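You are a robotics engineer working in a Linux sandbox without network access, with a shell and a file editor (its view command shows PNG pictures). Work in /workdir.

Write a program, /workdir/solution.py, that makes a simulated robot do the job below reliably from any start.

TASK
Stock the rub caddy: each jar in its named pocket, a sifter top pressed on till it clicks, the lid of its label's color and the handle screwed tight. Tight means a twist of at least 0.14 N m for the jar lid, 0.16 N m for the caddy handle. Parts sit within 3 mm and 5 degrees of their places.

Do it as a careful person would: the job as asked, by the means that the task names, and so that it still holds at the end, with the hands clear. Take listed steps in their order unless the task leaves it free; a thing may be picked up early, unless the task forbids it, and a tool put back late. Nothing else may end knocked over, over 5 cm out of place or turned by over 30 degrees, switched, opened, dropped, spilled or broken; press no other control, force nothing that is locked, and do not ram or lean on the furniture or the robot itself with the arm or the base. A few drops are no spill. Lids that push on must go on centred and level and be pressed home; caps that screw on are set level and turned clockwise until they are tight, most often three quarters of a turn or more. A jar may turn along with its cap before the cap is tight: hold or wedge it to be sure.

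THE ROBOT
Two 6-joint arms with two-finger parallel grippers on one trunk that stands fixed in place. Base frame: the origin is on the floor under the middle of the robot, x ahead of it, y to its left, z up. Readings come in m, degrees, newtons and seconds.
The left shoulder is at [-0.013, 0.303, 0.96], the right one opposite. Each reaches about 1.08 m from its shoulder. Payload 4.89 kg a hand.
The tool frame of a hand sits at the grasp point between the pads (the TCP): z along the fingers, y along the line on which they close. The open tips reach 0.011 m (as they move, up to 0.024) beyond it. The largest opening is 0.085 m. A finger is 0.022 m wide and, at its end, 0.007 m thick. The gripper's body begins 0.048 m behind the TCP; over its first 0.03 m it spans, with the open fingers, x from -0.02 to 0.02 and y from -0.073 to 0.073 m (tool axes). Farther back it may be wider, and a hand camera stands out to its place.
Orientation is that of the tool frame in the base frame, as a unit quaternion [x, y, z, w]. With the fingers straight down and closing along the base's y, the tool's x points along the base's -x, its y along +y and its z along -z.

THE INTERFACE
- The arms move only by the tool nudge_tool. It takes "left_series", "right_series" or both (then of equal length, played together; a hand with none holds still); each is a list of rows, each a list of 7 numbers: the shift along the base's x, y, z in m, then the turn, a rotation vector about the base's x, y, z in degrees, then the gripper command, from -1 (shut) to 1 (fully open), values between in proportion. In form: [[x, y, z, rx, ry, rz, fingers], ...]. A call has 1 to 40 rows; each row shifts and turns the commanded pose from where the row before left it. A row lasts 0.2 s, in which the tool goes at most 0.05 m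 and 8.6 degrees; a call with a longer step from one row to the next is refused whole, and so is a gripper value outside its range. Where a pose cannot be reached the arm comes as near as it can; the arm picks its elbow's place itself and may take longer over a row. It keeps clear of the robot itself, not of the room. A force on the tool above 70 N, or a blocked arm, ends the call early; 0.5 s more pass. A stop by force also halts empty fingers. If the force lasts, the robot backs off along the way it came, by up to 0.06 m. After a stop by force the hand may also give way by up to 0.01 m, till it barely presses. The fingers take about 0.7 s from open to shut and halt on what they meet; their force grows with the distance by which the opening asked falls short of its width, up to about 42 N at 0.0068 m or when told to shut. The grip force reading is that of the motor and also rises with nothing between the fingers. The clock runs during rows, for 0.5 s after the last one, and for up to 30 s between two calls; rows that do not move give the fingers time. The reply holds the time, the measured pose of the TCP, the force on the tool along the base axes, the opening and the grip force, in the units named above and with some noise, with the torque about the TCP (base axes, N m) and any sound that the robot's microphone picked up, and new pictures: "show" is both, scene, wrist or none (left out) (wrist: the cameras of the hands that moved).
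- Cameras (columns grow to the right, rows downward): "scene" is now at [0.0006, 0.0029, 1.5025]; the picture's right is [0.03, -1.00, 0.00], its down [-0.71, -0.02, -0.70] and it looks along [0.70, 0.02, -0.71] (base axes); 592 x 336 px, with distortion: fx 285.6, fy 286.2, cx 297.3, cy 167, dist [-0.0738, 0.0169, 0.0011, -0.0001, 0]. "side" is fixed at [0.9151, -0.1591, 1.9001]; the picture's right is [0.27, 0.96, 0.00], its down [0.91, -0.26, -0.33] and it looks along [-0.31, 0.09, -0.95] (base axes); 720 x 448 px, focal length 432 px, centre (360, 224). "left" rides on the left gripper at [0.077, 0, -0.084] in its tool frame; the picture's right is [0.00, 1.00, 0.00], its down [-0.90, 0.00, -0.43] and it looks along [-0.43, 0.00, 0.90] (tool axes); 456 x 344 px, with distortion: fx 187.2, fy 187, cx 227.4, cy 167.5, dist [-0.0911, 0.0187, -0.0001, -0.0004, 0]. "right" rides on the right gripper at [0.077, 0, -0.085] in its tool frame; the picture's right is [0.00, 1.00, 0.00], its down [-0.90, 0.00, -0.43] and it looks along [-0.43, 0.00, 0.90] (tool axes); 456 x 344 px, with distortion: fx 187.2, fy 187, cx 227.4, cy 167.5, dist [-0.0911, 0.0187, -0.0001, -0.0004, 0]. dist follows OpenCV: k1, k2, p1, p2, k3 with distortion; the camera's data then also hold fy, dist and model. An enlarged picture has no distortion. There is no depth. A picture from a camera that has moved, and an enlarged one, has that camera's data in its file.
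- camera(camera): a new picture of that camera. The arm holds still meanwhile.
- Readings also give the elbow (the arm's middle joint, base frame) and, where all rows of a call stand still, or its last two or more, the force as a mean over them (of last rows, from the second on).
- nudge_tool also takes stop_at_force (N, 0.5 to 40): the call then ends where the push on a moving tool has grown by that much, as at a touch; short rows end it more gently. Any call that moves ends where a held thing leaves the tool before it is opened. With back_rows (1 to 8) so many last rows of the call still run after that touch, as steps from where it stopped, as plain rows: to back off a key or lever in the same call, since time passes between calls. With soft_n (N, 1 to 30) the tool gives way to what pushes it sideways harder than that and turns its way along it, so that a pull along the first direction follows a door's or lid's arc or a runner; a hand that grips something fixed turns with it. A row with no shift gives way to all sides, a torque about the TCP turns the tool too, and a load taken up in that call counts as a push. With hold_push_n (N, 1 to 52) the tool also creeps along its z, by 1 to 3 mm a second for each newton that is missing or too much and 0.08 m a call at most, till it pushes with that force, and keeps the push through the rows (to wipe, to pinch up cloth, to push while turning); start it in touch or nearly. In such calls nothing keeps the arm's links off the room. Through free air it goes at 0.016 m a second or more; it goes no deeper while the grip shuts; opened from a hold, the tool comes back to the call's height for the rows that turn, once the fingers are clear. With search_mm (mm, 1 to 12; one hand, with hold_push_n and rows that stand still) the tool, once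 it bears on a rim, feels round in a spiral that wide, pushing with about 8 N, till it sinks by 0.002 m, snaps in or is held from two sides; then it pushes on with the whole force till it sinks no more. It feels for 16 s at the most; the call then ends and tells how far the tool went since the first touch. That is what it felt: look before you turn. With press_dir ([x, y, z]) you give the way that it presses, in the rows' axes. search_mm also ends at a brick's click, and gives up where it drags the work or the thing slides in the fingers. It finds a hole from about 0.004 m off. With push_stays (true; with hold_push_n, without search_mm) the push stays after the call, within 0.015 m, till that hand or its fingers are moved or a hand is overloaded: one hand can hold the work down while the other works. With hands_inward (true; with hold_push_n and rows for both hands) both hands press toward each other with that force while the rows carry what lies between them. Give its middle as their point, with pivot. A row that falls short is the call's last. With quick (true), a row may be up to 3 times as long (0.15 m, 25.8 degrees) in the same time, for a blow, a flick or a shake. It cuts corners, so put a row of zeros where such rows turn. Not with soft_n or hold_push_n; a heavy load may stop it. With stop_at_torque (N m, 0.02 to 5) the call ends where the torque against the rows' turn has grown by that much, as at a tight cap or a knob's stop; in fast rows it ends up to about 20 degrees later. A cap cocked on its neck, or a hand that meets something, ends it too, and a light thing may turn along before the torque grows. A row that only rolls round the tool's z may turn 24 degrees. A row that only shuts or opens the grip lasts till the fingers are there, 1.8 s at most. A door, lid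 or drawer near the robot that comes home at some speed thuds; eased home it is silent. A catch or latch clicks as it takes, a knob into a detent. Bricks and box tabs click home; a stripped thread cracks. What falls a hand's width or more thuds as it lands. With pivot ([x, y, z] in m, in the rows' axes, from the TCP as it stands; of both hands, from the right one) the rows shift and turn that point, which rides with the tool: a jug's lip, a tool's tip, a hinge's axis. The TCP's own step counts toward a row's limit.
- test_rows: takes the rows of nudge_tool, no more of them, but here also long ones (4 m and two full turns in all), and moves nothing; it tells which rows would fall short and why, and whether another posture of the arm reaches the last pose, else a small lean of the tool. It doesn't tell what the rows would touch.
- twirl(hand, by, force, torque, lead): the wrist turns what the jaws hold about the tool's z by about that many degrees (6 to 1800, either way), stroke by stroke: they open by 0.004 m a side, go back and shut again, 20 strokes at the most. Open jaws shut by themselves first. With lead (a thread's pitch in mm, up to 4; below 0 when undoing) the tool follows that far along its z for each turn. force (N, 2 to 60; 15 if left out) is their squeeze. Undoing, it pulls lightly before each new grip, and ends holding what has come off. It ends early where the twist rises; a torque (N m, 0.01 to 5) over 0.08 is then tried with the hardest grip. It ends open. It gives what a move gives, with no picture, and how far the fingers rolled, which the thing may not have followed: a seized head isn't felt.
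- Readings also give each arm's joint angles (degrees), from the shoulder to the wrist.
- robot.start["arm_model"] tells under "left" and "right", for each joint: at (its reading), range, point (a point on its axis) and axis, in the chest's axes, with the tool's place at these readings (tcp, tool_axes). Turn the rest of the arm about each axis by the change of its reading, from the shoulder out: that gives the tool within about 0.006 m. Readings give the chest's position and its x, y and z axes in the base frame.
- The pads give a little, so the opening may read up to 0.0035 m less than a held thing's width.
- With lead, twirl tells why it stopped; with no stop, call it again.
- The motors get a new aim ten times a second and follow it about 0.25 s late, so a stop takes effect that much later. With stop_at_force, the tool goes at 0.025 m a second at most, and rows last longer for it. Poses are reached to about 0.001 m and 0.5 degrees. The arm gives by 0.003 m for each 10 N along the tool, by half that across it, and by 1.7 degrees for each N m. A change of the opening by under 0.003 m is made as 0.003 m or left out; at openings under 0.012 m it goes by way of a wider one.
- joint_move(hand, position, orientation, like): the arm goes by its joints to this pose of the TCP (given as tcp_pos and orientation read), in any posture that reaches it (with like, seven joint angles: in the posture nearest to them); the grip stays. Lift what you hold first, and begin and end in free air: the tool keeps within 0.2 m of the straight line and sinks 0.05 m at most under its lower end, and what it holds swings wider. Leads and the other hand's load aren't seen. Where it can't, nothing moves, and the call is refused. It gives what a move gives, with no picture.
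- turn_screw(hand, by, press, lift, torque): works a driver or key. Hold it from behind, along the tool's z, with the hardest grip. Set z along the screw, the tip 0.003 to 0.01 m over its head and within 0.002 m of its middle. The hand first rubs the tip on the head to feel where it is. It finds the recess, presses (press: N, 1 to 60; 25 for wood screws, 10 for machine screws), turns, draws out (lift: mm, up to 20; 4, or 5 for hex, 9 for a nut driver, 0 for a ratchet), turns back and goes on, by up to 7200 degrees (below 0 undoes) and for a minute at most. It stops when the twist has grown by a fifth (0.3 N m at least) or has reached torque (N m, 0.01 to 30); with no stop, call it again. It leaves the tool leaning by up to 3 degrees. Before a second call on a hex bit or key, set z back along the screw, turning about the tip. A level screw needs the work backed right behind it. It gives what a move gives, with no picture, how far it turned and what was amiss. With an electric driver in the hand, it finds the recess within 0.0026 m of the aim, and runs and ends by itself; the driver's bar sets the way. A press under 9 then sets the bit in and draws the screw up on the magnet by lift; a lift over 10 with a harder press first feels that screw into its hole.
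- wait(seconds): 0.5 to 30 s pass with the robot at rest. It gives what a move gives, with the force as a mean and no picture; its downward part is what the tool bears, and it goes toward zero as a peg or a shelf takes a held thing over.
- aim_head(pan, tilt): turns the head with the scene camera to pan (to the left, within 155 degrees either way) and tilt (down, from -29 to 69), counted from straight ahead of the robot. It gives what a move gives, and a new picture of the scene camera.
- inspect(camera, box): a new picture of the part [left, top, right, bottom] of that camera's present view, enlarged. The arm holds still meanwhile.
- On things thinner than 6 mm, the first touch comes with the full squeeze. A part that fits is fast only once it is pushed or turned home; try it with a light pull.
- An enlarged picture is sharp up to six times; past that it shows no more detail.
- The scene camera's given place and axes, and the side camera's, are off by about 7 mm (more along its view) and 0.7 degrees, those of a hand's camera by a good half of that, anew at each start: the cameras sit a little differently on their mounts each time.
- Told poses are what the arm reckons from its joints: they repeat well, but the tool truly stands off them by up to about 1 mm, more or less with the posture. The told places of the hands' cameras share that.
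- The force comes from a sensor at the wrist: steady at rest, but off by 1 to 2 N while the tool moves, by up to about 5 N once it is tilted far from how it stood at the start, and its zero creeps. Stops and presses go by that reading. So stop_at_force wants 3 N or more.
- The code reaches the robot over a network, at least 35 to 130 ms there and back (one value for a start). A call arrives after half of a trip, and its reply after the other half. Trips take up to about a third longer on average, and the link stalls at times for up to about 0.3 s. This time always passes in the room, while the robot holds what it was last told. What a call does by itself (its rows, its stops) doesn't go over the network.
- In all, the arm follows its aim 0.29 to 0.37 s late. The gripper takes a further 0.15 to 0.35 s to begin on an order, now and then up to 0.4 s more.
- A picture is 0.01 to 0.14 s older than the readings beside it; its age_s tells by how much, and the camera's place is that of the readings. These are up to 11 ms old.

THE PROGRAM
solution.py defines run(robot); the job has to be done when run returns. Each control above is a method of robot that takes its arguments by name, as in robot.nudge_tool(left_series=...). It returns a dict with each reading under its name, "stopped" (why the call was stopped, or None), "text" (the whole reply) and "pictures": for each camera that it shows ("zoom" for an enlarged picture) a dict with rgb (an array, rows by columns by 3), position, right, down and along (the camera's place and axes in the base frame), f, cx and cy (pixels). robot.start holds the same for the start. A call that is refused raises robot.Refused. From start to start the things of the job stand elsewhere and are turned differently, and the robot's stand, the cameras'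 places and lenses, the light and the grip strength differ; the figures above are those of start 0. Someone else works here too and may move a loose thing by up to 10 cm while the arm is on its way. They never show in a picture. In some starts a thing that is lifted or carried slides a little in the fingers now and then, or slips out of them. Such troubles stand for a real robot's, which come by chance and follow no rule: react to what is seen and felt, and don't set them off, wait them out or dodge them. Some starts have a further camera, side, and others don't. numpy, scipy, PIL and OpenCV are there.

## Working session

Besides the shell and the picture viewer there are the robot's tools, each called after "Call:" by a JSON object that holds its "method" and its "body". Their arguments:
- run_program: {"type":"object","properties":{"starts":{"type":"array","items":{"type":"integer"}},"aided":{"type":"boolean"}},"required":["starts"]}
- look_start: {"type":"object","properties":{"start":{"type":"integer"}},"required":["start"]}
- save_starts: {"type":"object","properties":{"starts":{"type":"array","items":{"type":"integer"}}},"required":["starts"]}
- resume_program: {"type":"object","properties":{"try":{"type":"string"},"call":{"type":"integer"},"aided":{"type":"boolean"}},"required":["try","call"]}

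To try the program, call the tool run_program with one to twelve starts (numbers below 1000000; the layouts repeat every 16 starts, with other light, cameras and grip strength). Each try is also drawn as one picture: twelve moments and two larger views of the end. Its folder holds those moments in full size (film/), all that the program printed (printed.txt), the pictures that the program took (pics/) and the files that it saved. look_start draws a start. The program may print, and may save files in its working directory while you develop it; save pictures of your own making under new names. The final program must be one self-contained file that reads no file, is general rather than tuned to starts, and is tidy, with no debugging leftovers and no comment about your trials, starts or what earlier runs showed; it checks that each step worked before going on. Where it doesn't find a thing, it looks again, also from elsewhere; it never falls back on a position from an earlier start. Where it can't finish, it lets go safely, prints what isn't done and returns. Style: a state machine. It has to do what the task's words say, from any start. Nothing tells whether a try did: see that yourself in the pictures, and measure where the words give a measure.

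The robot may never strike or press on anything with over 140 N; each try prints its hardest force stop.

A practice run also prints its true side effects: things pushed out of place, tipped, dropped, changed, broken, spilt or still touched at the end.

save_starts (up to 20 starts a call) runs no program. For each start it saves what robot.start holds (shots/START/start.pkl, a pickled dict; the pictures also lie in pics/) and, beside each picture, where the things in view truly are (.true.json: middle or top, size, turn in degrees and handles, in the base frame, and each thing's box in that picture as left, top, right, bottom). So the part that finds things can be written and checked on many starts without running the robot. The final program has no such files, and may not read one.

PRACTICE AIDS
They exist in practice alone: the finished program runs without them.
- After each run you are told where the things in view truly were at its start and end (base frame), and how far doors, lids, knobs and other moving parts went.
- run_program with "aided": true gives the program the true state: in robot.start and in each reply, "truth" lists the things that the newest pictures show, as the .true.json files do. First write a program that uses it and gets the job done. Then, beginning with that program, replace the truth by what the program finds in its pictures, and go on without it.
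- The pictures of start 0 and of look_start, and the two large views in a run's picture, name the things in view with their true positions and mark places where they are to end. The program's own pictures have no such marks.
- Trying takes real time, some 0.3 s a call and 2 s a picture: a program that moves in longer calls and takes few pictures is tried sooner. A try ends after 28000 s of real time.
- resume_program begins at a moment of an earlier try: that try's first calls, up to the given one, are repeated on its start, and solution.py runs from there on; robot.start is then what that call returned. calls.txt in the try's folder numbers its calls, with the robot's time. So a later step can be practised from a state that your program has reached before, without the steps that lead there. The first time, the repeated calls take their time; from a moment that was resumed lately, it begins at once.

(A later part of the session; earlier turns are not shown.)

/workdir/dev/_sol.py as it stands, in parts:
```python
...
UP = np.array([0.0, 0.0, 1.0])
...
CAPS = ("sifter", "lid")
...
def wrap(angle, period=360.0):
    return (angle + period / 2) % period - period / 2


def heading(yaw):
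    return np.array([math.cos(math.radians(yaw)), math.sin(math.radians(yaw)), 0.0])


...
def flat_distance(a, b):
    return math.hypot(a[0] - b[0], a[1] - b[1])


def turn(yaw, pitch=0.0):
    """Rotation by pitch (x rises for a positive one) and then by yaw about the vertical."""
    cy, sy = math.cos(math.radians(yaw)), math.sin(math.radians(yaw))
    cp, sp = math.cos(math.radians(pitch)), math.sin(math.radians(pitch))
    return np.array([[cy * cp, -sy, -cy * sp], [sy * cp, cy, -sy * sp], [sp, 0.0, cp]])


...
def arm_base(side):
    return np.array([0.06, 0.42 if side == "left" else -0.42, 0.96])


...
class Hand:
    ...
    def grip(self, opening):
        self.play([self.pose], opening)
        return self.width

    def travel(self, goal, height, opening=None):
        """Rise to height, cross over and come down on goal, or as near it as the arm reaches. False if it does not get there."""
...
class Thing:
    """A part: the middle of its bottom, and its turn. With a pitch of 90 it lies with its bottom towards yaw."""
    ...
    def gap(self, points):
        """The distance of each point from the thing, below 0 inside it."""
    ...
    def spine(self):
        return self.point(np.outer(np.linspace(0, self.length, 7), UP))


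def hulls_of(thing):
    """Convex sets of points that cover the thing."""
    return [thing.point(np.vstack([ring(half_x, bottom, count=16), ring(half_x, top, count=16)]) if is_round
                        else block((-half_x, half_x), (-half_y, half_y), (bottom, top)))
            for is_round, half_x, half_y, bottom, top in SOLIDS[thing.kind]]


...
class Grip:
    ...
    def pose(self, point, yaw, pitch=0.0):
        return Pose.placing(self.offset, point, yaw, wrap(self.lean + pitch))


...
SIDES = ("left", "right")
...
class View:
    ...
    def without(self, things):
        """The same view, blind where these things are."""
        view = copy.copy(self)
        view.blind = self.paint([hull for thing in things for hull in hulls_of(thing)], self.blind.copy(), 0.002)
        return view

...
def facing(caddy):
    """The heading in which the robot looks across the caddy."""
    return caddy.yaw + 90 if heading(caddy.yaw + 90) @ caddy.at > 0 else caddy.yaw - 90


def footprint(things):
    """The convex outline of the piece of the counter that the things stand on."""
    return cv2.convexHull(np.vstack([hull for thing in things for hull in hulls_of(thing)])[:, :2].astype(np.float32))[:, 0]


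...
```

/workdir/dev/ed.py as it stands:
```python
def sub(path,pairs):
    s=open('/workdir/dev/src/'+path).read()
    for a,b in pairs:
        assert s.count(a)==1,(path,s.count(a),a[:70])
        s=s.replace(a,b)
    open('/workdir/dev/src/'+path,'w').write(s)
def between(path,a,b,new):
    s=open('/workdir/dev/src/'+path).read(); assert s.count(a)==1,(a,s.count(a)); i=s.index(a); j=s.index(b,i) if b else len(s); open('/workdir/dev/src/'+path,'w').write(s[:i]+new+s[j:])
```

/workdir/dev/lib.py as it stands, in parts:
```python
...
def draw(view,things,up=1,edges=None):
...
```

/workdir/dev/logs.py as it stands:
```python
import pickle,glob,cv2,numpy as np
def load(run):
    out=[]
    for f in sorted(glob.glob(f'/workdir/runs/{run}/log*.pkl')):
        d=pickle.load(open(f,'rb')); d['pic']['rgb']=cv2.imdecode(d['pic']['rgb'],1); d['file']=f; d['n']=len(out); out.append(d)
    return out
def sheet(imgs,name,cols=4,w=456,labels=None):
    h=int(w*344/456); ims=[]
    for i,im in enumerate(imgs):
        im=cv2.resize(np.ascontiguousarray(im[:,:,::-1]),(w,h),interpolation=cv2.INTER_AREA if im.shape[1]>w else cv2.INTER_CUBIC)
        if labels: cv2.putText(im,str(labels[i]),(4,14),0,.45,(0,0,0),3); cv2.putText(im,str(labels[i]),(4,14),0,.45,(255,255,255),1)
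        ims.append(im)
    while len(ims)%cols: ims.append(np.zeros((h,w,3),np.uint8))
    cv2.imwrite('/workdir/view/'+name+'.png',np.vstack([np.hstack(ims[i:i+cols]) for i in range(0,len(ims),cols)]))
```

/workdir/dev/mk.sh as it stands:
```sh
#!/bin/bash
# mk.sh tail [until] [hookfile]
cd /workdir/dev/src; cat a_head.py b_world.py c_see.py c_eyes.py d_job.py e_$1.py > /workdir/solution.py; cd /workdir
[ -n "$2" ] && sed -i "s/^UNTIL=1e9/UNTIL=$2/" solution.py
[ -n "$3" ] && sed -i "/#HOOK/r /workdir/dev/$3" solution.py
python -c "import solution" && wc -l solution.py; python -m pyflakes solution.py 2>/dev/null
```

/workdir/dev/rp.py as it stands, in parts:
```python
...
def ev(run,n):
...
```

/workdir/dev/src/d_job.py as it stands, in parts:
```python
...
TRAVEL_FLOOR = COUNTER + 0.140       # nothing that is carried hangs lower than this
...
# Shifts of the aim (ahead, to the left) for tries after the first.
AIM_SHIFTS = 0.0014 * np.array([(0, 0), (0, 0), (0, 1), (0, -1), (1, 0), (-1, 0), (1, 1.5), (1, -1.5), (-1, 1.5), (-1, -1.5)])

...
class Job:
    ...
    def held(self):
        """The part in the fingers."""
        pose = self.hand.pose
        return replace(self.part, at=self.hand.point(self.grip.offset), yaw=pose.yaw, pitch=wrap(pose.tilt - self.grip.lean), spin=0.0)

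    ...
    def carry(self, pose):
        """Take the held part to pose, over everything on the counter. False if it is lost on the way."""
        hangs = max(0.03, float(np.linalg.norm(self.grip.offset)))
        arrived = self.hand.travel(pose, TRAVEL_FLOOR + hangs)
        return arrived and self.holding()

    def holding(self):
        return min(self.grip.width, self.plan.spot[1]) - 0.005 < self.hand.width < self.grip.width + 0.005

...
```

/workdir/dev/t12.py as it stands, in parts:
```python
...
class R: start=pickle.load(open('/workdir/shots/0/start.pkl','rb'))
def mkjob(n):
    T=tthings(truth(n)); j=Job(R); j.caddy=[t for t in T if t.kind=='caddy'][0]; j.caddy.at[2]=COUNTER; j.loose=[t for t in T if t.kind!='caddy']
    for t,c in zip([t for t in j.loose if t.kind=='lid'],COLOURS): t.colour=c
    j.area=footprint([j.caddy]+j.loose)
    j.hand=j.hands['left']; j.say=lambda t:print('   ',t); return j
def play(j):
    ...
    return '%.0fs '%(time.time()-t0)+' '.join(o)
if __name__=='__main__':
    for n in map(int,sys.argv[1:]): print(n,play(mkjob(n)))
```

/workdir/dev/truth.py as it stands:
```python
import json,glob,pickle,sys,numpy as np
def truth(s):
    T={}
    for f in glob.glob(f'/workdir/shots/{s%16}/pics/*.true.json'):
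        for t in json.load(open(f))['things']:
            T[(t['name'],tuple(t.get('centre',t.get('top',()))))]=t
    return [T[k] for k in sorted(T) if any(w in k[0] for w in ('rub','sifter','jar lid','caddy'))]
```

```bash
cd /workdir/dev; cat src/c_see.py; cat rp.py lib.py
```

```text
# ---------------------------------------------------------------------------------------------- seeing

# Colours as soft bounds (none, full, full, none) on hue, saturation and value.
ANY = (-2.0, -1.0, 400.0, 401.0)
PALETTE = {
    "red": ((-25, -12, 12, 19), (0.42, 0.56, 2, 3), (0.12, 0.20, 2, 3)),
    "yellow": ((32, 39, 58, 68), (0.58, 0.70, 2, 3), (0.18, 0.28, 2, 3)),
    "green": ((75, 92, 150, 170), (0.24, 0.36, 2, 3), (0.12, 0.20, 2, 3)),
    "blue": ((195, 207, 235, 250), (0.28, 0.42, 2, 3), (0.14, 0.22, 2, 3)),
    "wood": ((19, 26, 42, 50), (0.28, 0.38, 0.68, 0.80), (0.20, 0.32, 2, 3)),
    "brown": ((8, 14, 28, 33), (0.28, 0.42, 0.78, 0.90), (0.04, 0.09, 0.70, 0.88)),
    "white": (ANY, (-2, -1, 0.24, 0.36), (0.32, 0.44, 2, 3)),
    "grey": (ANY, (-2, -1, 0.26, 0.42), ANY),
    "dark": (ANY, ANY, (-2, -1, 0.28, 0.42)),
}


def likeness(rgb, colour):
    """How much each pixel has that colour, from 0 to 1."""
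    hue, saturation, value = cv2.split(cv2.cvtColor(rgb, cv2.COLOR_RGB2HSV))
    channels = (np.where(hue > 300, hue - 360, hue), saturation, value)
    return np.prod([np.interp(channel, bounds, (0, 1, 1, 0)) for channel, bounds in zip(channels, PALETTE[colour])],
                   axis=0).astype(np.float32)


class View:
    """A picture without distortion, and the camera that took it. mount corrects the camera's told place."""

    def __init__(self, picture, mount=np.zeros(6)):
        rgb = np.asarray(picture["rgb"], np.float32)[..., :3] / 255
        self.told = np.array(picture["position"], float), np.column_stack([picture[key] for key in ("right", "down", "along")])
        self.f, self.centre = picture["f"], np.array([picture["cx"], picture["cy"]]) - 0.5
        self.blind = np.zeros(rgb.shape[:2], np.uint8)
        if picture.get("dist") is not None:
            told = np.array([[self.f, 0, self.centre[0]], [0, picture.get("fy", self.f), self.centre[1]], [0, 0, 1]])
            size = np.round(1.5 * np.array(rgb.shape[1::-1])).astype(int)
            self.f, self.centre = 1.33 * self.f, 1.5 * self.centre
            plain = np.array([[self.f, 0, self.centre[0]], [0, self.f, self.centre[1]], [0, 0, 1]])
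            columns, rows = cv2.initUndistortRectifyMap(told, np.array(picture["dist"], float), None, plain, tuple(size), cv2.CV_32FC1)
            self.blind = cv2.remap(self.blind, columns, rows, cv2.INTER_NEAREST, borderValue=1)
            rgb = np.clip(cv2.remap(rgb, columns, rows, cv2.INTER_CUBIC), 0, 1)
        self.rgb = cv2.GaussianBlur(rgb, (0, 0), 0.6)
        self.blind[[0, -1], :] = self.blind[:, [0, -1]] = 1
        self.maps = {}
        self.remount(mount)

    def remount(self, mount):
        self.mount = mount
        self.position = self.told[0] + self.told[1] @ mount[:3]
        self.axes = self.told[1] @ cv2.Rodrigues(np.array(mount[3:]))[0]

    def map(self, colour):
        if colour not in self.maps:
            self.maps[colour] = likeness(self.rgb, colour)
        return self.maps[colour]

    def depth(self, points):
        return (points - self.position) @ self.axes[:, 2]

    def project(self, points):
        local = (points - self.position) @ self.axes
        return self.centre + self.f * local[..., :2] / np.maximum(local[..., 2:], 0.01)

    def drop(self, pixels, height):
        """The points at that height which these pixels show."""
        flat = (np.asarray(pixels, float) - self.centre) / self.f
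        rays = flat @ self.axes[:, :2].T + self.axes[:, 2]
        return self.position + rays * ((height - self.position[2]) / np.minimum(rays[..., 2:], -0.05))

    def sample(self, image, pixels, beyond=0):
        grid = np.clip(pixels, -9999, 9999).astype(np.float32).reshape(-1, 1, 2) if pixels.ndim < 3 else pixels.astype(np.float32)
        values = cv2.remap(image, grid, None, cv2.INTER_LINEAR, borderValue=beyond)
        return values.reshape(pixels.shape[:-1] + image.shape[2:])

    def paint(self, hulls, mask=None, grow=0.0):
        """A mask of the convex hulls of these sets of points."""
        mask = np.zeros_like(self.blind) if mask is None else mask
        for points in hulls:
            if self.depth(points).max() > 0.02:
                corners = cv2.convexHull(np.round(16 * self.project(points)).astype(np.int32))
                cv2.fillConvexPoly(mask, corners, 1, shift=4)
                if grow:
                    margin = round(2 * grow * self.f / max(0.05, self.depth(points).mean()))
                    cv2.polylines(mask, [corners], True, 1, max(1, margin), shift=4)
        return mask

    def without(self, things):
        """The same view, blind where these things are."""
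        view = copy.copy(self)
        view.blind = self.paint([hull for thing in things for hull in hulls_of(thing)], self.blind.copy(), 0.002)
        return view

    def towards(self, thing, others):
        """The same view, blind to those of the others that stand between the camera and the thing."""
        spine = thing.spine()[:, None]
        sights = spine + np.linspace(0.0, 1.0, 21)[:, None] * (self.position - spine)

        def hides(other):
            gaps = other.gap(sights)
            return other.gap(thing.middle) > 0.003 and (gaps[:, 1:].min(axis=1) < np.minimum(gaps[:, 0], thing.radius)).any()

        return self.without(filter(hides, others))


@dataclass
class Patch:
    """A convex piece of a thing that shows in one colour. A flat one is seen only from the side that it faces."""
    colour: str
    points: np.ndarray
    facing: tuple = None


def turned_piece(colour, profile):
    return Patch(colour, np.vstack([ring(radius, height) for radius, height in profile]))


def caddy_patches():
    (half_length, half_width, _), top = CADDY_SIZE / 2, CADDY_SIZE[2]
    patches = [Patch("wood", block((-half_length, half_length), (-half_width, half_width), (0.0, top))),
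               Patch("grey", np.vstack([ring(STUD_RADIUS, height, 0.0, POCKET_ACROSS, 16) for height in (top, top + STUD_HEIGHT)]))]
    for along in POCKET_ALONG:
        span = (along - NAME_HALF_LENGTH, along + NAME_HALF_LENGTH)
        patches.append(Patch("white", block(span, NAME_ACROSS, (top,)), (0, 0, 1)))
    return patches


def jar_patches(colour):
    label = block((LABEL_OUT,), (-LABEL_HALF_WIDTH, LABEL_HALF_WIDTH), LABEL_SPAN)
    return [Patch(colour, label @ turn(yaw).T, tuple(heading(yaw))) for yaw in (0, 90, 180, 270)]


def sifter_patches():
    holes = [np.zeros(3)] + [HOLE_RING * heading(angle) for angle in range(0, 360, 60)]
    return ([turned_piece("white", SIFTER_PROFILE)]
            + [Patch("dark", ring(HOLE_RADIUS, SIFTER_HEIGHT, x, y, 12), (0, 0, 1)) for x, y, _ in holes])


def patches_of(thing):
    if thing.kind == "handle":
        return [turned_piece("brown", piece) for piece in HANDLE_PIECES]
    if thing.kind == "lid":
        return [turned_piece(thing.colour, LID_PROFILE)]
    if thing.kind == "sifter":
        return sifter_patches() if thing.upright else [turned_piece("white", SIFTER_PROFILE)]
    return jar_patches(thing.colour) if thing.kind == "jar" else caddy_patches()


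def shown(view, thing):
    """The patches of the thing that are turned to the camera and large enough to be made out."""
    def shows(patch):
        points = thing.point(patch.points)
        sight = view.position - points.mean(axis=0)
        return (view.depth(points).min() > 0.02 and np.ptp(view.project(points), axis=0).max() > 8
                and (patch.facing is None or thing.axes @ patch.facing @ sight > 0.22 * np.linalg.norm(sight)))
    return [patch for patch in patches_of(thing) if shows(patch)]


class Outline:
    """Points on the edges of a thing's patches, where one view shows them."""

    def __init__(self, view, thing):
        self.view = view
        patches = shown(view, thing)
        sight = (view.position - thing.middle) @ thing.axes
        grazing = thing.kind in CAPS and thing.upright and sight[2] < 0.4 * np.linalg.norm(sight)
        projected = [view.project(thing.point(patch.points)).astype(np.float32) for patch in patches]
        orders = [cv2.convexHull(pixels, returnPoints=False)[:, 0] for pixels in projected]
        points, normals, colours = [np.zeros((0, 3))], [np.zeros((0, 2))], []
        for patch, pixels, order in zip(patches, projected, orders):
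            order = np.r_[order, order[0]]
            sides = np.diff(pixels[order], axis=0)
            way = np.r_[0, np.cumsum(np.linalg.norm(sides, axis=1))]
            count = int(np.clip(way[-1] / 4, 8, 160 if thing.kind == "caddy" else 80))
            stops = (np.arange(count) + 0.5) * way[-1] / count
            on_edge = np.column_stack([np.interp(stops, way, patch.points[order, axis]) for axis in range(3)])
            outward = sides[np.searchsorted(way, stops) - 1] @ [[0, -1], [1, 0]]
            keep = np.ones(count, bool)
            if grazing and patch.facing is None:
                # Seen at a grazing angle, a cap's top mirrors the room: its near rim is surer than its far one.
                nearness = on_edge @ heading(bearing(sight))
                far = (on_edge[:, 2] > 0.85 * thing.length) & (nearness < 0)
                keep = ~far | (nearness < -0.6 * thing.radius) & (thing.kind == "lid")
                on_edge[far] -= 2 * np.outer(nearness[far], heading(bearing(sight)))
                outward[far] = np.diff(view.project(thing.spine()[[0, -1]]), axis=0)
            for other, other_pixels, other_order in zip(patches, projected, orders):
                if other is not patch and other.colour == patch.colour and other.facing is None:
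                    keep &= [cv2.pointPolygonTest(other_pixels[other_order], tuple(pixel), True) < -1.5
                             for pixel in view.project(thing.point(on_edge))]
            points.append(on_edge[keep])
            normals.append((outward / np.linalg.norm(outward, axis=1, keepdims=True))[keep])
            colours += [patch.colour] * int(keep.sum())
        self.points, self.normals, self.colours = np.vstack(points), np.vstack(normals), np.array(colours)
        self.pixels = view.project(thing.point(self.points))
        self.scale = view.f / max(0.03, float(view.depth(thing.middle)))       # pixels to the metre
        self.band = float(np.clip(0.0012 * self.scale, 1.5, 4.0))

    def likeness(self, pixels):
        """How much the pixels (a row for each edge point) have the colour of their edge's patch."""
        values = np.zeros(pixels.shape[:-1], np.float32)
        for colour in set(self.colours):
            values[self.colours == colour] = self.view.sample(self.view.map(colour), pixels[self.colours == colour])
        return values

    def best_shift(self, reach):
        """The shift in the picture that suits the outline best, and how well it does."""
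        step = max(1.0, self.band * 0.7, reach * self.scale / 14)
        count = math.ceil(reach * self.scale / step)
        shifts = step * block(range(-count, count + 1), range(-count, count + 1), (0,))[:, :2]
        at, out = self.pixels[:, None] + shifts, 1.2 * max(self.band, step) * self.normals[:, None]
        merit = ((self.likeness(at - out) - self.likeness(at + out)) * (self.view.sample(self.view.blind, at, 1) == 0)).sum(axis=0)
        merit *= 1 - 0.1 * (np.linalg.norm(shifts, axis=1) / (count * step + 1)) ** 2
        return shifts[np.argmax(merit)], float(merit.max())

    def find_edges(self, reach):
        """Look across the outline for the true edges: sets where they are and how much each counts."""
        view, side = self.view, round(2 * self.band)
        count = round(2 * max(1.5, reach * self.scale))
        offsets = 0.5 * np.arange(-count - 2 * side, count + 2 * side + 1)
        across = self.pixels[:, None] + offsets[:, None] * self.normals[:, None]
        like = cv2.blur(self.likeness(across), (2 * (side // 2) + 1, 1))
        slope = np.linalg.norm(np.gradient(view.sample(view.rgb, across), axis=1), axis=2)
        middle = np.arange(2 * side, len(offsets) - 2 * side)
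        contrast = (0.25 + 0.75 * like[:, middle - side - 1]) * (1.0 - 0.7 * like[:, middle + side + 1])
        merit = np.sqrt(slope[:, middle]) * contrast * (1 - 0.3 * (offsets[middle] / offsets[middle[-1]]) ** 2)
        best = merit.argmax(axis=1)[:, None]
        peak = middle[best] + np.arange(-3, 4)
        steep = np.take_along_axis(slope, peak, axis=1)
        share = np.maximum(steep - 0.5 * steep.max(axis=1, keepdims=True), 1e-9)
        self.edges = self.pixels + ((share * offsets[peak]).sum(axis=1) / share.sum(axis=1))[:, None] * self.normals
        self.seen = view.sample(view.blind, across[:, [middle[0] - side, len(offsets) // 2, middle[-1] + side]], 1).max(axis=1) == 0
        self.weights = self.seen * np.take_along_axis(contrast, best, axis=1)[:, 0] * np.clip(steep.max(axis=1) / 0.02, 0, 1)

    def misses(self, thing):
        """How far the thing's edges lie off those that were found, in pixels."""
        return ((self.view.project(thing.point(self.points)) - self.edges) * self.normals).sum(axis=1)


def fit(views, guess, leeway, reach=0.008, turns=(0.0,), pivot=None, spin_leeway=0.0, mount_leeway=None):
    """Move the guess till its edges lie on those of the views.

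    leeway is how far it may well be off: sideways, up, in yaw and in pitch. With mount_leeway (place, angle) the
    camera's mount is fitted too. The result's score is the share of its visible edges that are borne out.
    """
    pivot = np.array([0.0, 0.0, guess.length / 2]) if pivot is None else pivot
    spread = np.r_[leeway[0], leeway, spin_leeway, np.repeat(mount_leeway, 3) if mount_leeway else []]
    free = np.flatnonzero(spread)
    mount = views[0].mount

    def state(values):
        change = np.zeros(len(spread))
        change[free] = values * spread[free]
        if guess.kind == "sifter" and guess.upright:
            change[[3, 5]] = change[[5, 3]]         # its turn shows only in its holes
        thing = replace(guess, yaw=guess.yaw + change[3], pitch=guess.pitch + change[4], spin=guess.spin + change[5])
        thing.at = guess.point(pivot) + change[:3] - thing.axes @ pivot
        for view in views if mount_leeway else ():
            view.remount(mount + change[6:])
        return thing

    def solve(values, outlines, tolerance):
        def misses(trial):
            thing = state(trial)
            return np.concatenate([outline.misses(thing) / max(0.6, tolerance * outline.scale) for outline in outlines])
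        now = misses(values)
        slopes = np.column_stack([(misses(values + 0.01 * unit) - now) / 0.01 for unit in np.eye(len(values))])
        # Neighbouring edge points err alike, so a view counts for no more than a few dozen of them.
        weights = np.concatenate([outline.weights * min(1.0, 40 / (outline.weights.sum() + 1)) for outline in outlines])
        step = np.zeros(len(values))
        for _ in range(8):
            weighed = slopes.T * weights / (1 + (now + slopes @ step) ** 2)
            step = np.linalg.solve(weighed @ slopes + np.eye(len(values)), -weighed @ now - values)
        return values + step

    def outlines_at(values):
        outlines = [Outline(view, state(values)) for view in views]
        return [outline for outline in outlines if len(outline.points)]

    best = (-1.0, None, [])
    for yaw in turns:
        values = np.where(free == 3, yaw / max(spread[3], 1e-9), 0.0)
        outlines, merit = outlines_at(values), 0.0
        for outline in outlines:
            shift, gain = outline.best_shift(reach)
            outline.edges, outline.weights = outline.pixels + shift, np.full(len(outline.points), max(gain, 0.0) / len(outline.points))
            merit += gain
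        best = max(best, (merit, values, outlines), key=lambda entry: entry[0])
    _, values, outlines = best
    if not outlines:
        return replace(guess, score=0.0)
    values = solve(values, outlines, 0.002)
    for span in np.geomspace(min(0.007, 0.06 * guess.radius + 0.003), 0.001, 5):
        outlines = outlines_at(values)
        if not outlines:
            return replace(guess, score=0.0)
        for outline in outlines:
            outline.find_edges(span)
        values = solve(values, outlines, span / 3)
    thing = state(values)
    borne_out = sum(((abs(outline.misses(thing)) < max(1.0, 0.0006 * outline.scale)) & (outline.weights > 0.28)).sum() for outline in outlines)
    thing.score = float(borne_out / max(30, sum(outline.seen.sum() for outline in outlines)))
    return thing


def hand_hulls(opening):
    """The fingers, their links and the palm as sets of points in the tool frame."""
    tip, half = tip_length(opening), opening / 2
    hulls = [block((-0.036, 0.036), (-0.05, 0.05), (-0.075, -0.058))]
    for side in (-1, 1):
        hulls.append(block((-0.011, 0.011), (side * half, side * (half + 0.008)), (tip - 0.038, tip)))
        hulls.append(np.vstack([block((-0.014, 0.014), (side * half, side * (half + 0.022)), (tip - 0.036,)),
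                                block((-0.008, 0.008), (side * (half + 0.012),), (tip - 0.018,)),
                                block((-0.020, 0.020), (side * 0.006, side * 0.074), (-0.062,))]))
    return hulls
from lib import *
class FH(Hand):
    def __init__(s,side,reply,pose): s.side=side; s.reply=reply; s.pose=pose
def un(a):
    if isinstance(a,tuple) and a and a[0]=='Hand': return FH(a[1],a[2],un(a[3]))
    if isinstance(a,tuple) and a and a[0] in('Thing','Grip','Pose'): return getattr(S,a[0])(**a[1])
    if isinstance(a,list): return [un(x) for x in a]
    return a
def ev(run,n):
    d=pickle.load(open(f'/workdir/runs/{run}/e{n:03d}.pkl','rb')); d['args']=un(d['args']); d['result']=un(d['result'])
    for k,p in d['pics']: p['rgb']=cv2.imdecode(p['rgb'],1)
    d['n']=n; d['run']=run
    h=d['args'][0]
    if isinstance(h,Hand):
        d['views']=[]
        for k,p in d['pics']:
            v=View(p,d['mounts'].get(h.side,np.zeros(6))); at,A=h.measured(); v.paint([at+x@A.T for x in hand_hulls(h.width+.003)],v.blind,.001); d['views'].append(v)
    return d
def evs(run,name=None):
    for f in sorted(glob.glob(f'/workdir/runs/{run}/e*.pkl')):
        if name is None or pickle.load(open(f,'rb'))['name']==name: yield ev(run,int(f[-7:-4]))
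class Replay(Eyes):
    def __init__(s,d): Eyes.__init__(s,None); s.mounts=d['mounts']; s.v=list(d['views'])
    def look(s,hand,at=None,radius=0):
        if at is None: return [v for v in s.v if v.rgb.shape[1]>600][-1]
        z=[v for v in s.v if v.rgb.shape[1]<600 and np.linalg.norm(v.project(at)-[228,172])<120]
        return min(z,key=lambda v:np.linalg.norm(v.project(at)-[228,172])) if z else [v for v in s.v if v.rgb.shape[1]>600][-1] if any(v.rgb.shape[1]>600 for v in s.v) else s.v[-1]
def redo(d): return getattr(Replay(d),d['name'])(*[d['views'][0] if a==('View',) else a for a in d['args']])
def desc(t): return 'None' if t is None else '%s %s %s y%.0f p%.0f s%.2f'%(t.kind,t.colour,(t.middle*1e3).round(),t.yaw,t.pitch,t.score)
import sys,os,time; sys.path.insert(0,'/workdir/dev')
from logs import *
src=''.join(open('/workdir/dev/src/'+f).read() for f in ('a_head.py','b_world.py','c_see.py','c_eyes.py','d_job.py') if os.path.exists('/workdir/dev/src/'+f))
open('/workdir/dev/_sol.py','w').write(src)
from _sol import *
import _sol as S
np.set_printoptions(suppress=True,linewidth=200,precision=2)
RUNS=['017_start0','017_start6','017_start8','020_start1','020_start2','020_start7','020_start9','020_start12','020_start15']
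JC={'beef':'red','pork':'blue','chicken':'yellow','lamb':'green'}
def tthings(T):
    out=[]
    for t in T:
        n=t['name']
        if 'centre' not in t: continue
        c=np.array(t['centre'],float); b=np.array([c[0],c[1],t.get('foot_top_z',[0])[0]]); x=None
        if n=='rub caddy': x=Thing('caddy',b,t['yaw'])
        elif 'rub jar' in n: x=Thing('jar',c-.0485*UP,t['yaw'],colour=JC[n.split()[0]])
        elif n=='jar lid': x=Thing('lid',c-.01*UP)
        elif n=='sifter top': x=Thing('sifter',c-.0045*UP)
        elif n=='caddy handle': x=Thing('handle',c+.0665*heading(t['yaw']),t['yaw'],90.) if t['tilt']>45 else Thing('handle',c-.0665*UP)
        if x: x.tilt=t.get('tilt'); x.centre=c; out.append(x)
    return out
def draw(view,things,up=1,edges=None):
    im=cv2.resize((view.rgb*255).astype(np.uint8),None,fx=up,fy=up,interpolation=cv2.INTER_CUBIC)
    b=cv2.resize(view.blind,None,fx=up,fy=up,interpolation=cv2.INTER_NEAREST)>0; im[b]=(im[b]*.6+np.array([60,0,60])).astype(np.uint8)
    for t in things:
        o=Outline(view,t)
        if len(o.points)==0: continue
        o.find_edges(.001); ok=(abs(o.misses(t))<max(1,.0006*o.scale))&(o.weights>.3)
        for p,k in zip(o.pixels,ok): cv2.circle(im,tuple(np.round(((p+.5)*up-.5)*16).astype(int).clip(-1e6,1e6).astype(int).tolist()),14,(0,255,255) if k else (255,0,255),-1,cv2.LINE_AA,4)
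    return im
_st={}
def start_of(run):
    n=int(run.split('start')[1])
    if n not in _st: _st[n]=pickle.load(open(f'/workdir/shots/{n}/start.pkl','rb'))
    return _st[n]
def tool_of(run,side,pic):
    s=start_of(run); p=s['pictures'][side]; A=Rotation.from_quat(s[side+'_orientation']).as_matrix(); C=np.column_stack([p[k] for k in('right','down','along')])
    Rm=A.T@C; tm=A.T@(np.array(p['position'])-np.array(s[side+'_tcp_pos']))
    C=np.column_stack([pic[k] for k in('right','down','along')]); A=C@Rm.T
    return pic['position']-A@tm,A
def mkview(run,d,mount,opening,hide=()):
    v=View(d['pic'],mount); at,A=tool_of(run,d['side'],d['pic']); v.tool=at,A
    v.paint([at+h@A.T for h in hand_hulls(opening)],v.blind,.001)
    for t in hide: v.paint(hulls_of(t),v.blind,.002)
    return v
def one(run,n):
    d=pickle.load(open(f'/workdir/runs/{run}/log{n:03d}.pkl','rb')); d['pic']['rgb']=cv2.imdecode(d['pic']['rgb'],1); d['n']=n; return d
```

```bash
cd /workdir/dev; cat > t26.py <<'E'
from rp import *
ims=[];lab=[]
for run,n in (('038_start4012',70),('037_start4008',79),('036_start4004',76)):
    d=ev(run,n); h,c,near,hide=d['args']
    for v in d['views']:
        v=v.without(hide); im=draw(v,[d['result']],up=1 if v.rgb.shape[1]>600 else 1.5); ims.append(im); lab.append(run)
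sheet(ims,'a',2,660,lab)
E
python t26.py
```

```text
(no output)
```

View /workdir/view/a.png

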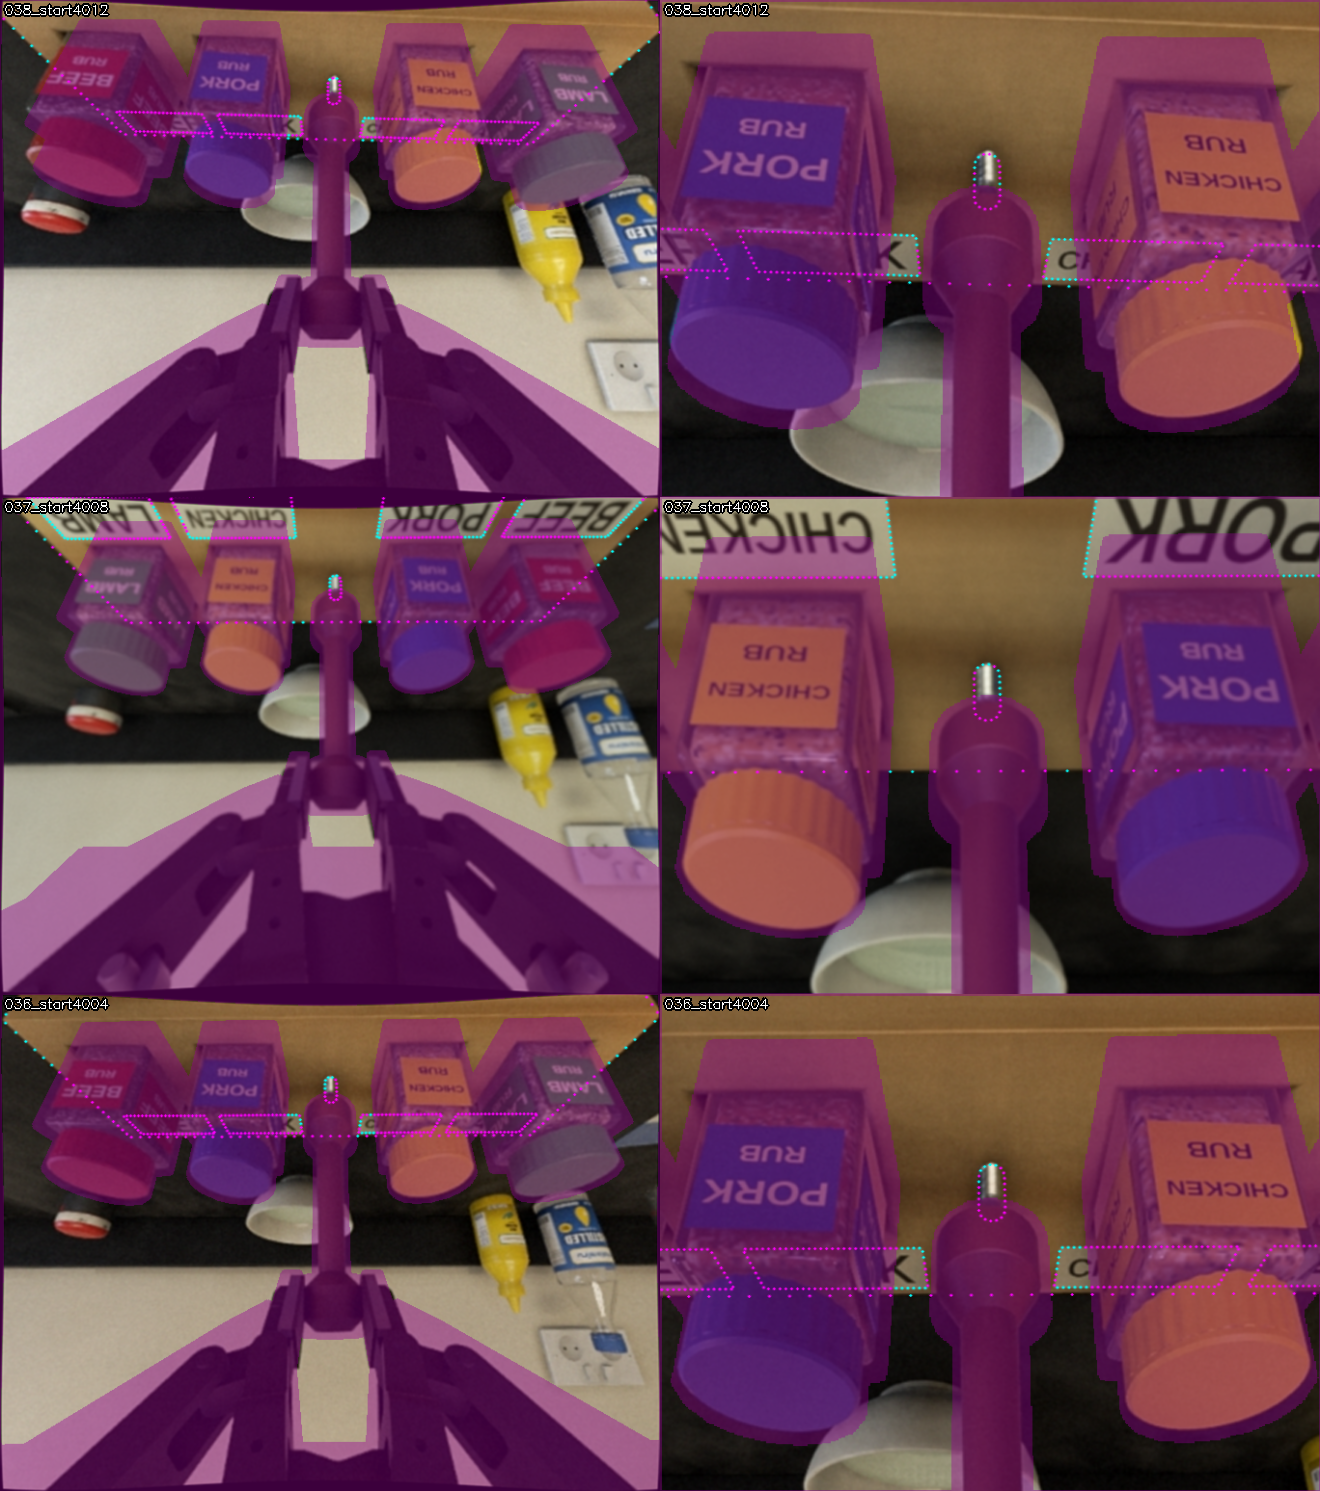

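```bash
cd /workdir/runs; for r in 035_start345 035_start347 035_start351 035_start356; do echo == $r; grep -A60 "drop\] handle" $r/out.txt | grep -E "drop|loose|handle:" | head -8 | cut -c1-150; grep "measure .*handle" $r/out.txt | head -1 | cut -c1-120; grep -B1 -A1 "g [0-9]* .*thud\|w 4[0-9].*carry" $r/trace.txt | tail -3 | cut -c1-190; done
```

```text
== 035_start345
[drop] handle  after 17 of 27 rows
[  948 s] the handle: the part has slipped out of the fingers
    loose handle  [644. 495. 945.] y212 p90.0 r0 s0.90 err [-0.4 -0.2 -9. ] dy 0.0 tilt 82
[ 1204 s] the handle: tight at 0.33 N m
[ 1205 s] the handle: done
  e108 c527 measure 0.2s: handle  [483. 503. 925.] y185 p90.0 r0 s1.00 err [ 0.1 -1.3 -0.4] dy 0.0 tilt 90
 544  940.4 l fetch                  p [639.6 407.7 936.7] yaw  -41.8 tilt -44.9 F [ 0.3 -0.8 -0.3] T [ 0.1   0.06 -0.04] w 28.9 g 35  
 545  946.6 l carry<bring            p [ 659.4  604.  1193.1] yaw   43.1 tilt  44.7 F [-0.6 -0.5 -0.6] T [ 0.11 -0.11 -0.01] w 0.0 g 25  : thud
 546  948.0 l rise<lost              p [ 659.1  603.7 1233.1] yaw   43.1 tilt  44.7 F [-0.5 -0.4 -1.2] T [ 0.13 -0.13 -0.04] w 0.0 g 24  
== 035_start347
[drop] handle  after 13 of 34 rows
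[ 1033 s] the handle: the part has slipped out of the fingers
    loose handle  [ 746. -168.  927.] y-76 p90.0 r0 s1.00 err [ 1.6 -1.2  1.7] dy 0.0 tilt 90
[ 1354 s] the handle: tight at 0.25 N m
[ 1355 s] the handle: done
  e125 c676 measure 0.2s: handle  [ 727. -180.  924.] y-34 p90.0 r0 s1.00 err [ 0.6  2.2 -0.9] dy 0.0 tilt 90
 679 1024.5 r fetch                  p [ 619.6 -107.4  935.9] yaw -214.2 tilt -45.0 F [-1.9 -1.   2.2] T [ 0.18 -0.05  0.18] w 30.1 g 39  
 680 1032.0 r carry<bring            p [ 917.4 -182.7 1194.7] yaw   -2.6 tilt  45.0 F [-2.4 -0.4  1.2] T [ 0.   -0.11  0.02] w 0.0 g 31  : thud
 681 1033.3 r rise<lost              p [ 917.5 -182.7 1234.5] yaw   -2.6 tilt  44.9 F [-1.8  0.   1.6] T [-0.02 -0.02 -0.04] w 0.0 g 31  
== 035_start351
[drop] handle  after 16 of 37 rows
[ 1836 s] the handle: the part has slipped out of the fingers
    loose lid green [ 927. -152.  948.] y61 p90.0 r0 s0.80 err [ 1.1  5.5 -8.3] dy 0.0 tilt 0
[ 1891 s] the handle: not found, looking again
    loose lid green [ 927. -151.  948.] y61 p90.0 r0 s0.78 err [ 1.2  6.  -8.4] dy 0.0 tilt 0
[ 1941 s] the handle: not found, looking again
    loose lid green [ 927. -151.  948.] y61 p90.0 r0 s0.78 err [ 1.2  6.  -8.4] dy 0.0 tilt 0
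  e207 c915 measure 0.4s: handle  [ 675. -152.  928.] y32 p94.1 r0 s0.81 err [-0.9  0.   3.8] dy 0.0 tilt 96
 958 1826.9 l fetch                  p [ 566.  -220.6  936.6] yaw -147.9 tilt -45.0 F [-4.  -2.1 -1.7] T [ 0.32 -0.61  0.04] w 28.9 g 27  
 959 1835.1 l carry<bring            p [ 915.6  -49.1 1192.1] yaw    1.4 tilt  47.6 F [-3.8 -1.6 -2.1] T [ 0.2  -0.65  0.23] w 0.0 g 22  : thud, thud, thud, thud
 960 1836.5 l rise<lost              p [ 895.2  -49.1 1232.1] yaw    1.3 tilt  47.8 F [-4.  -1.5 -1. ] T [ 0.19 -0.57  0.19] w 0.0 g 22  
== 035_start356
[drop] handle  after 23 of 31 rows
[ 1463 s] the handle: the part has slipped out of the fingers
    loose handle  [782. -65. 923.] y176 p79.5 r0 s0.85 err [ 3.9 -4.6 -9.8] dy 0.0 tilt 71
    loose lid blue [891. -96. 945.] y15 p82.2 r0 s0.70 err [ 5.1  2.9 -9.6] dy 0.0 tilt 0
[ 1921 s] the handle: tight at 0.33 N m
[ 1922 s] the handle: done
  e147 c776 measure 0.3s: handle  [ 672. -295.  924.] y187 p90.0 r0 s1.00 err [ 0.   0.1 -0.6] dy 0.0 tilt 90
 793 1453.5 r fetch                  p [757.6 -92.  936.4] yaw -249.8 tilt -45.1 F [-1.8 -1.  -0.3] T [-0.07 -0.31  0.18] w 29.3 g 30  
 794 1461.2 r carry<bring            p [ 894.1  -86.8 1193.8] yaw    0.6 tilt  44.9 F [-1.4 -0.5 -0.2] T [-0.03 -0.28  0.06] w 0.0 g 22  : thud
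 795 1462.6 r rise<lost              p [ 894.1  -86.7 1233.5] yaw    0.6 tilt  44.9 F [-0.9 -1.3 -0.9] T [ 0.07 -0.31  0.11] w 0.0 g 22  
```

```bash
cd /workdir/dev; cat > t27.py <<'E'
from t12 import *
# random layouts in the manner of the 16 known ones
def layout(seed):
    rng=np.random.default_rng(seed); j=mkjob(int(rng.integers(16))); c=j.caddy; f=facing(c)
    c.at=c.at+turn(f)@[rng.uniform(-.04,.02),rng.uniform(-.07,.07),0]; c.yaw+=rng.uniform(-8,8)+180*rng.integers(2); R=turn(f); placed=[c]
    order=sorted(j.loose,key=lambda t:{'handle':0,'jar':1}.get(t.kind,2))
    for t in order:
        for k in range(9999):
            p=c.at+R@[rng.uniform(-.32,.11 if t.kind in CAPS else .04),rng.uniform(-.41,.34),0]
            if max(flat_distance(p,arm_base('left')),0)<.24 or flat_distance(p,arm_base('right'))<.24 or flat_distance(p,np.zeros(3))<.59: continue
            if min(flat_distance(p,arm_base(s)) for s in SIDES)>1.02: continue
            y=rng.uniform(-180,180)
            n=Thing('handle',p+.0665*heading(y)+.015*UP,y,90.) if t.kind=='handle' else replace(t,at=p,yaw=y)
            need=rng.choice([.011,.025,.025,.03])
            if all(min(o.gap(np.vstack(hulls_of(n))).min(),o.gap(n.spine()).min()-n.radius,n.gap(np.vstack(hulls_of(o))).min())>need for o in placed): break
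        placed.append(n)
    j.loose=placed[1:]; j.area=footprint(placed); j.log=[]; j.say=j.log.append
    return j
if __name__=='__main__':
  for seed in range(int(sys.argv[1]),int(sys.argv[2])):
    j=layout(seed); c=j.caddy; r=play(j); bad=[s.kind+str(s.pocket) for s in j.steps if not s.done]
    print(seed,c.at[:2].round(2),round(wrap(facing(c))),'OK' if not bad else 'FAIL %s'%bad, r if bad or 'PUSH' in r else '%s moves %d'%(r.split()[0],r.count('MOVE')),flush=True)
E
(timeout 560 python t27.py 0 60 > /tmp/ra.txt 2>&1 &) ; timeout 560 python t27.py 60 120 > /tmp/rb.txt 2>&1; sleep 5; cat /tmp/ra.txt /tmp/rb.txt | grep -c OK; cat /tmp/ra.txt /tmp/rb.txt | grep -v "OK.*moves" | cut -c1-330;  cat /tmp/ra.txt /tmp/rb.txt | grep -o "moves.*" | sort | uniq -c
```

```text
83
     50 moves 0
     30 moves 1
      2 moves 2
      1 moves 3
```

```bash
cd /workdir/dev; python - <<'E'
from ed import *
sub('d_job.py',[
('''        hangs = max(0.03, float(np.linalg.norm(self.grip.offset)))
        arrived = self.hand.travel(pose, TRAVEL_FLOOR + hangs)
        return arrived and self.holding()
''','''        # On its way to a seat a lying part turns upright only as it climbs; on any other way it may swing round.
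        hangs = (self.hand.pose.at - self.held().at)[2] if self.plan.seats else np.linalg.norm(self.grip.offset)
        return self.hand.travel(pose, TRAVEL_FLOOR + max(0.03, hangs)) and self.holding()
'''),
('''(1, 0), (-1, 0), (1, 1.5), (1, -1.5), (-1, 1.5), (-1, -1.5)])''','''(-1, 0), (1, 0), (-2, 0), (2, 0),
                                (-1, 1.5), (-1, -1.5), (1, 1.5), (1, -1.5)])'''),
])
E
grep -n -A2 "^AIM_SHIFTS" src/d_job.py; ./mk.sh dev
```

```text
20:AIM_SHIFTS = 0.0014 * np.array([(0, 0), (0, 0), (0, 1), (0, -1), (-1, 0), (1, 0), (-2, 0), (2, 0),
21-                                (-1, 1.5), (-1, -1.5), (1, 1.5), (1, -1.5)])
22-
2162 solution.py
```

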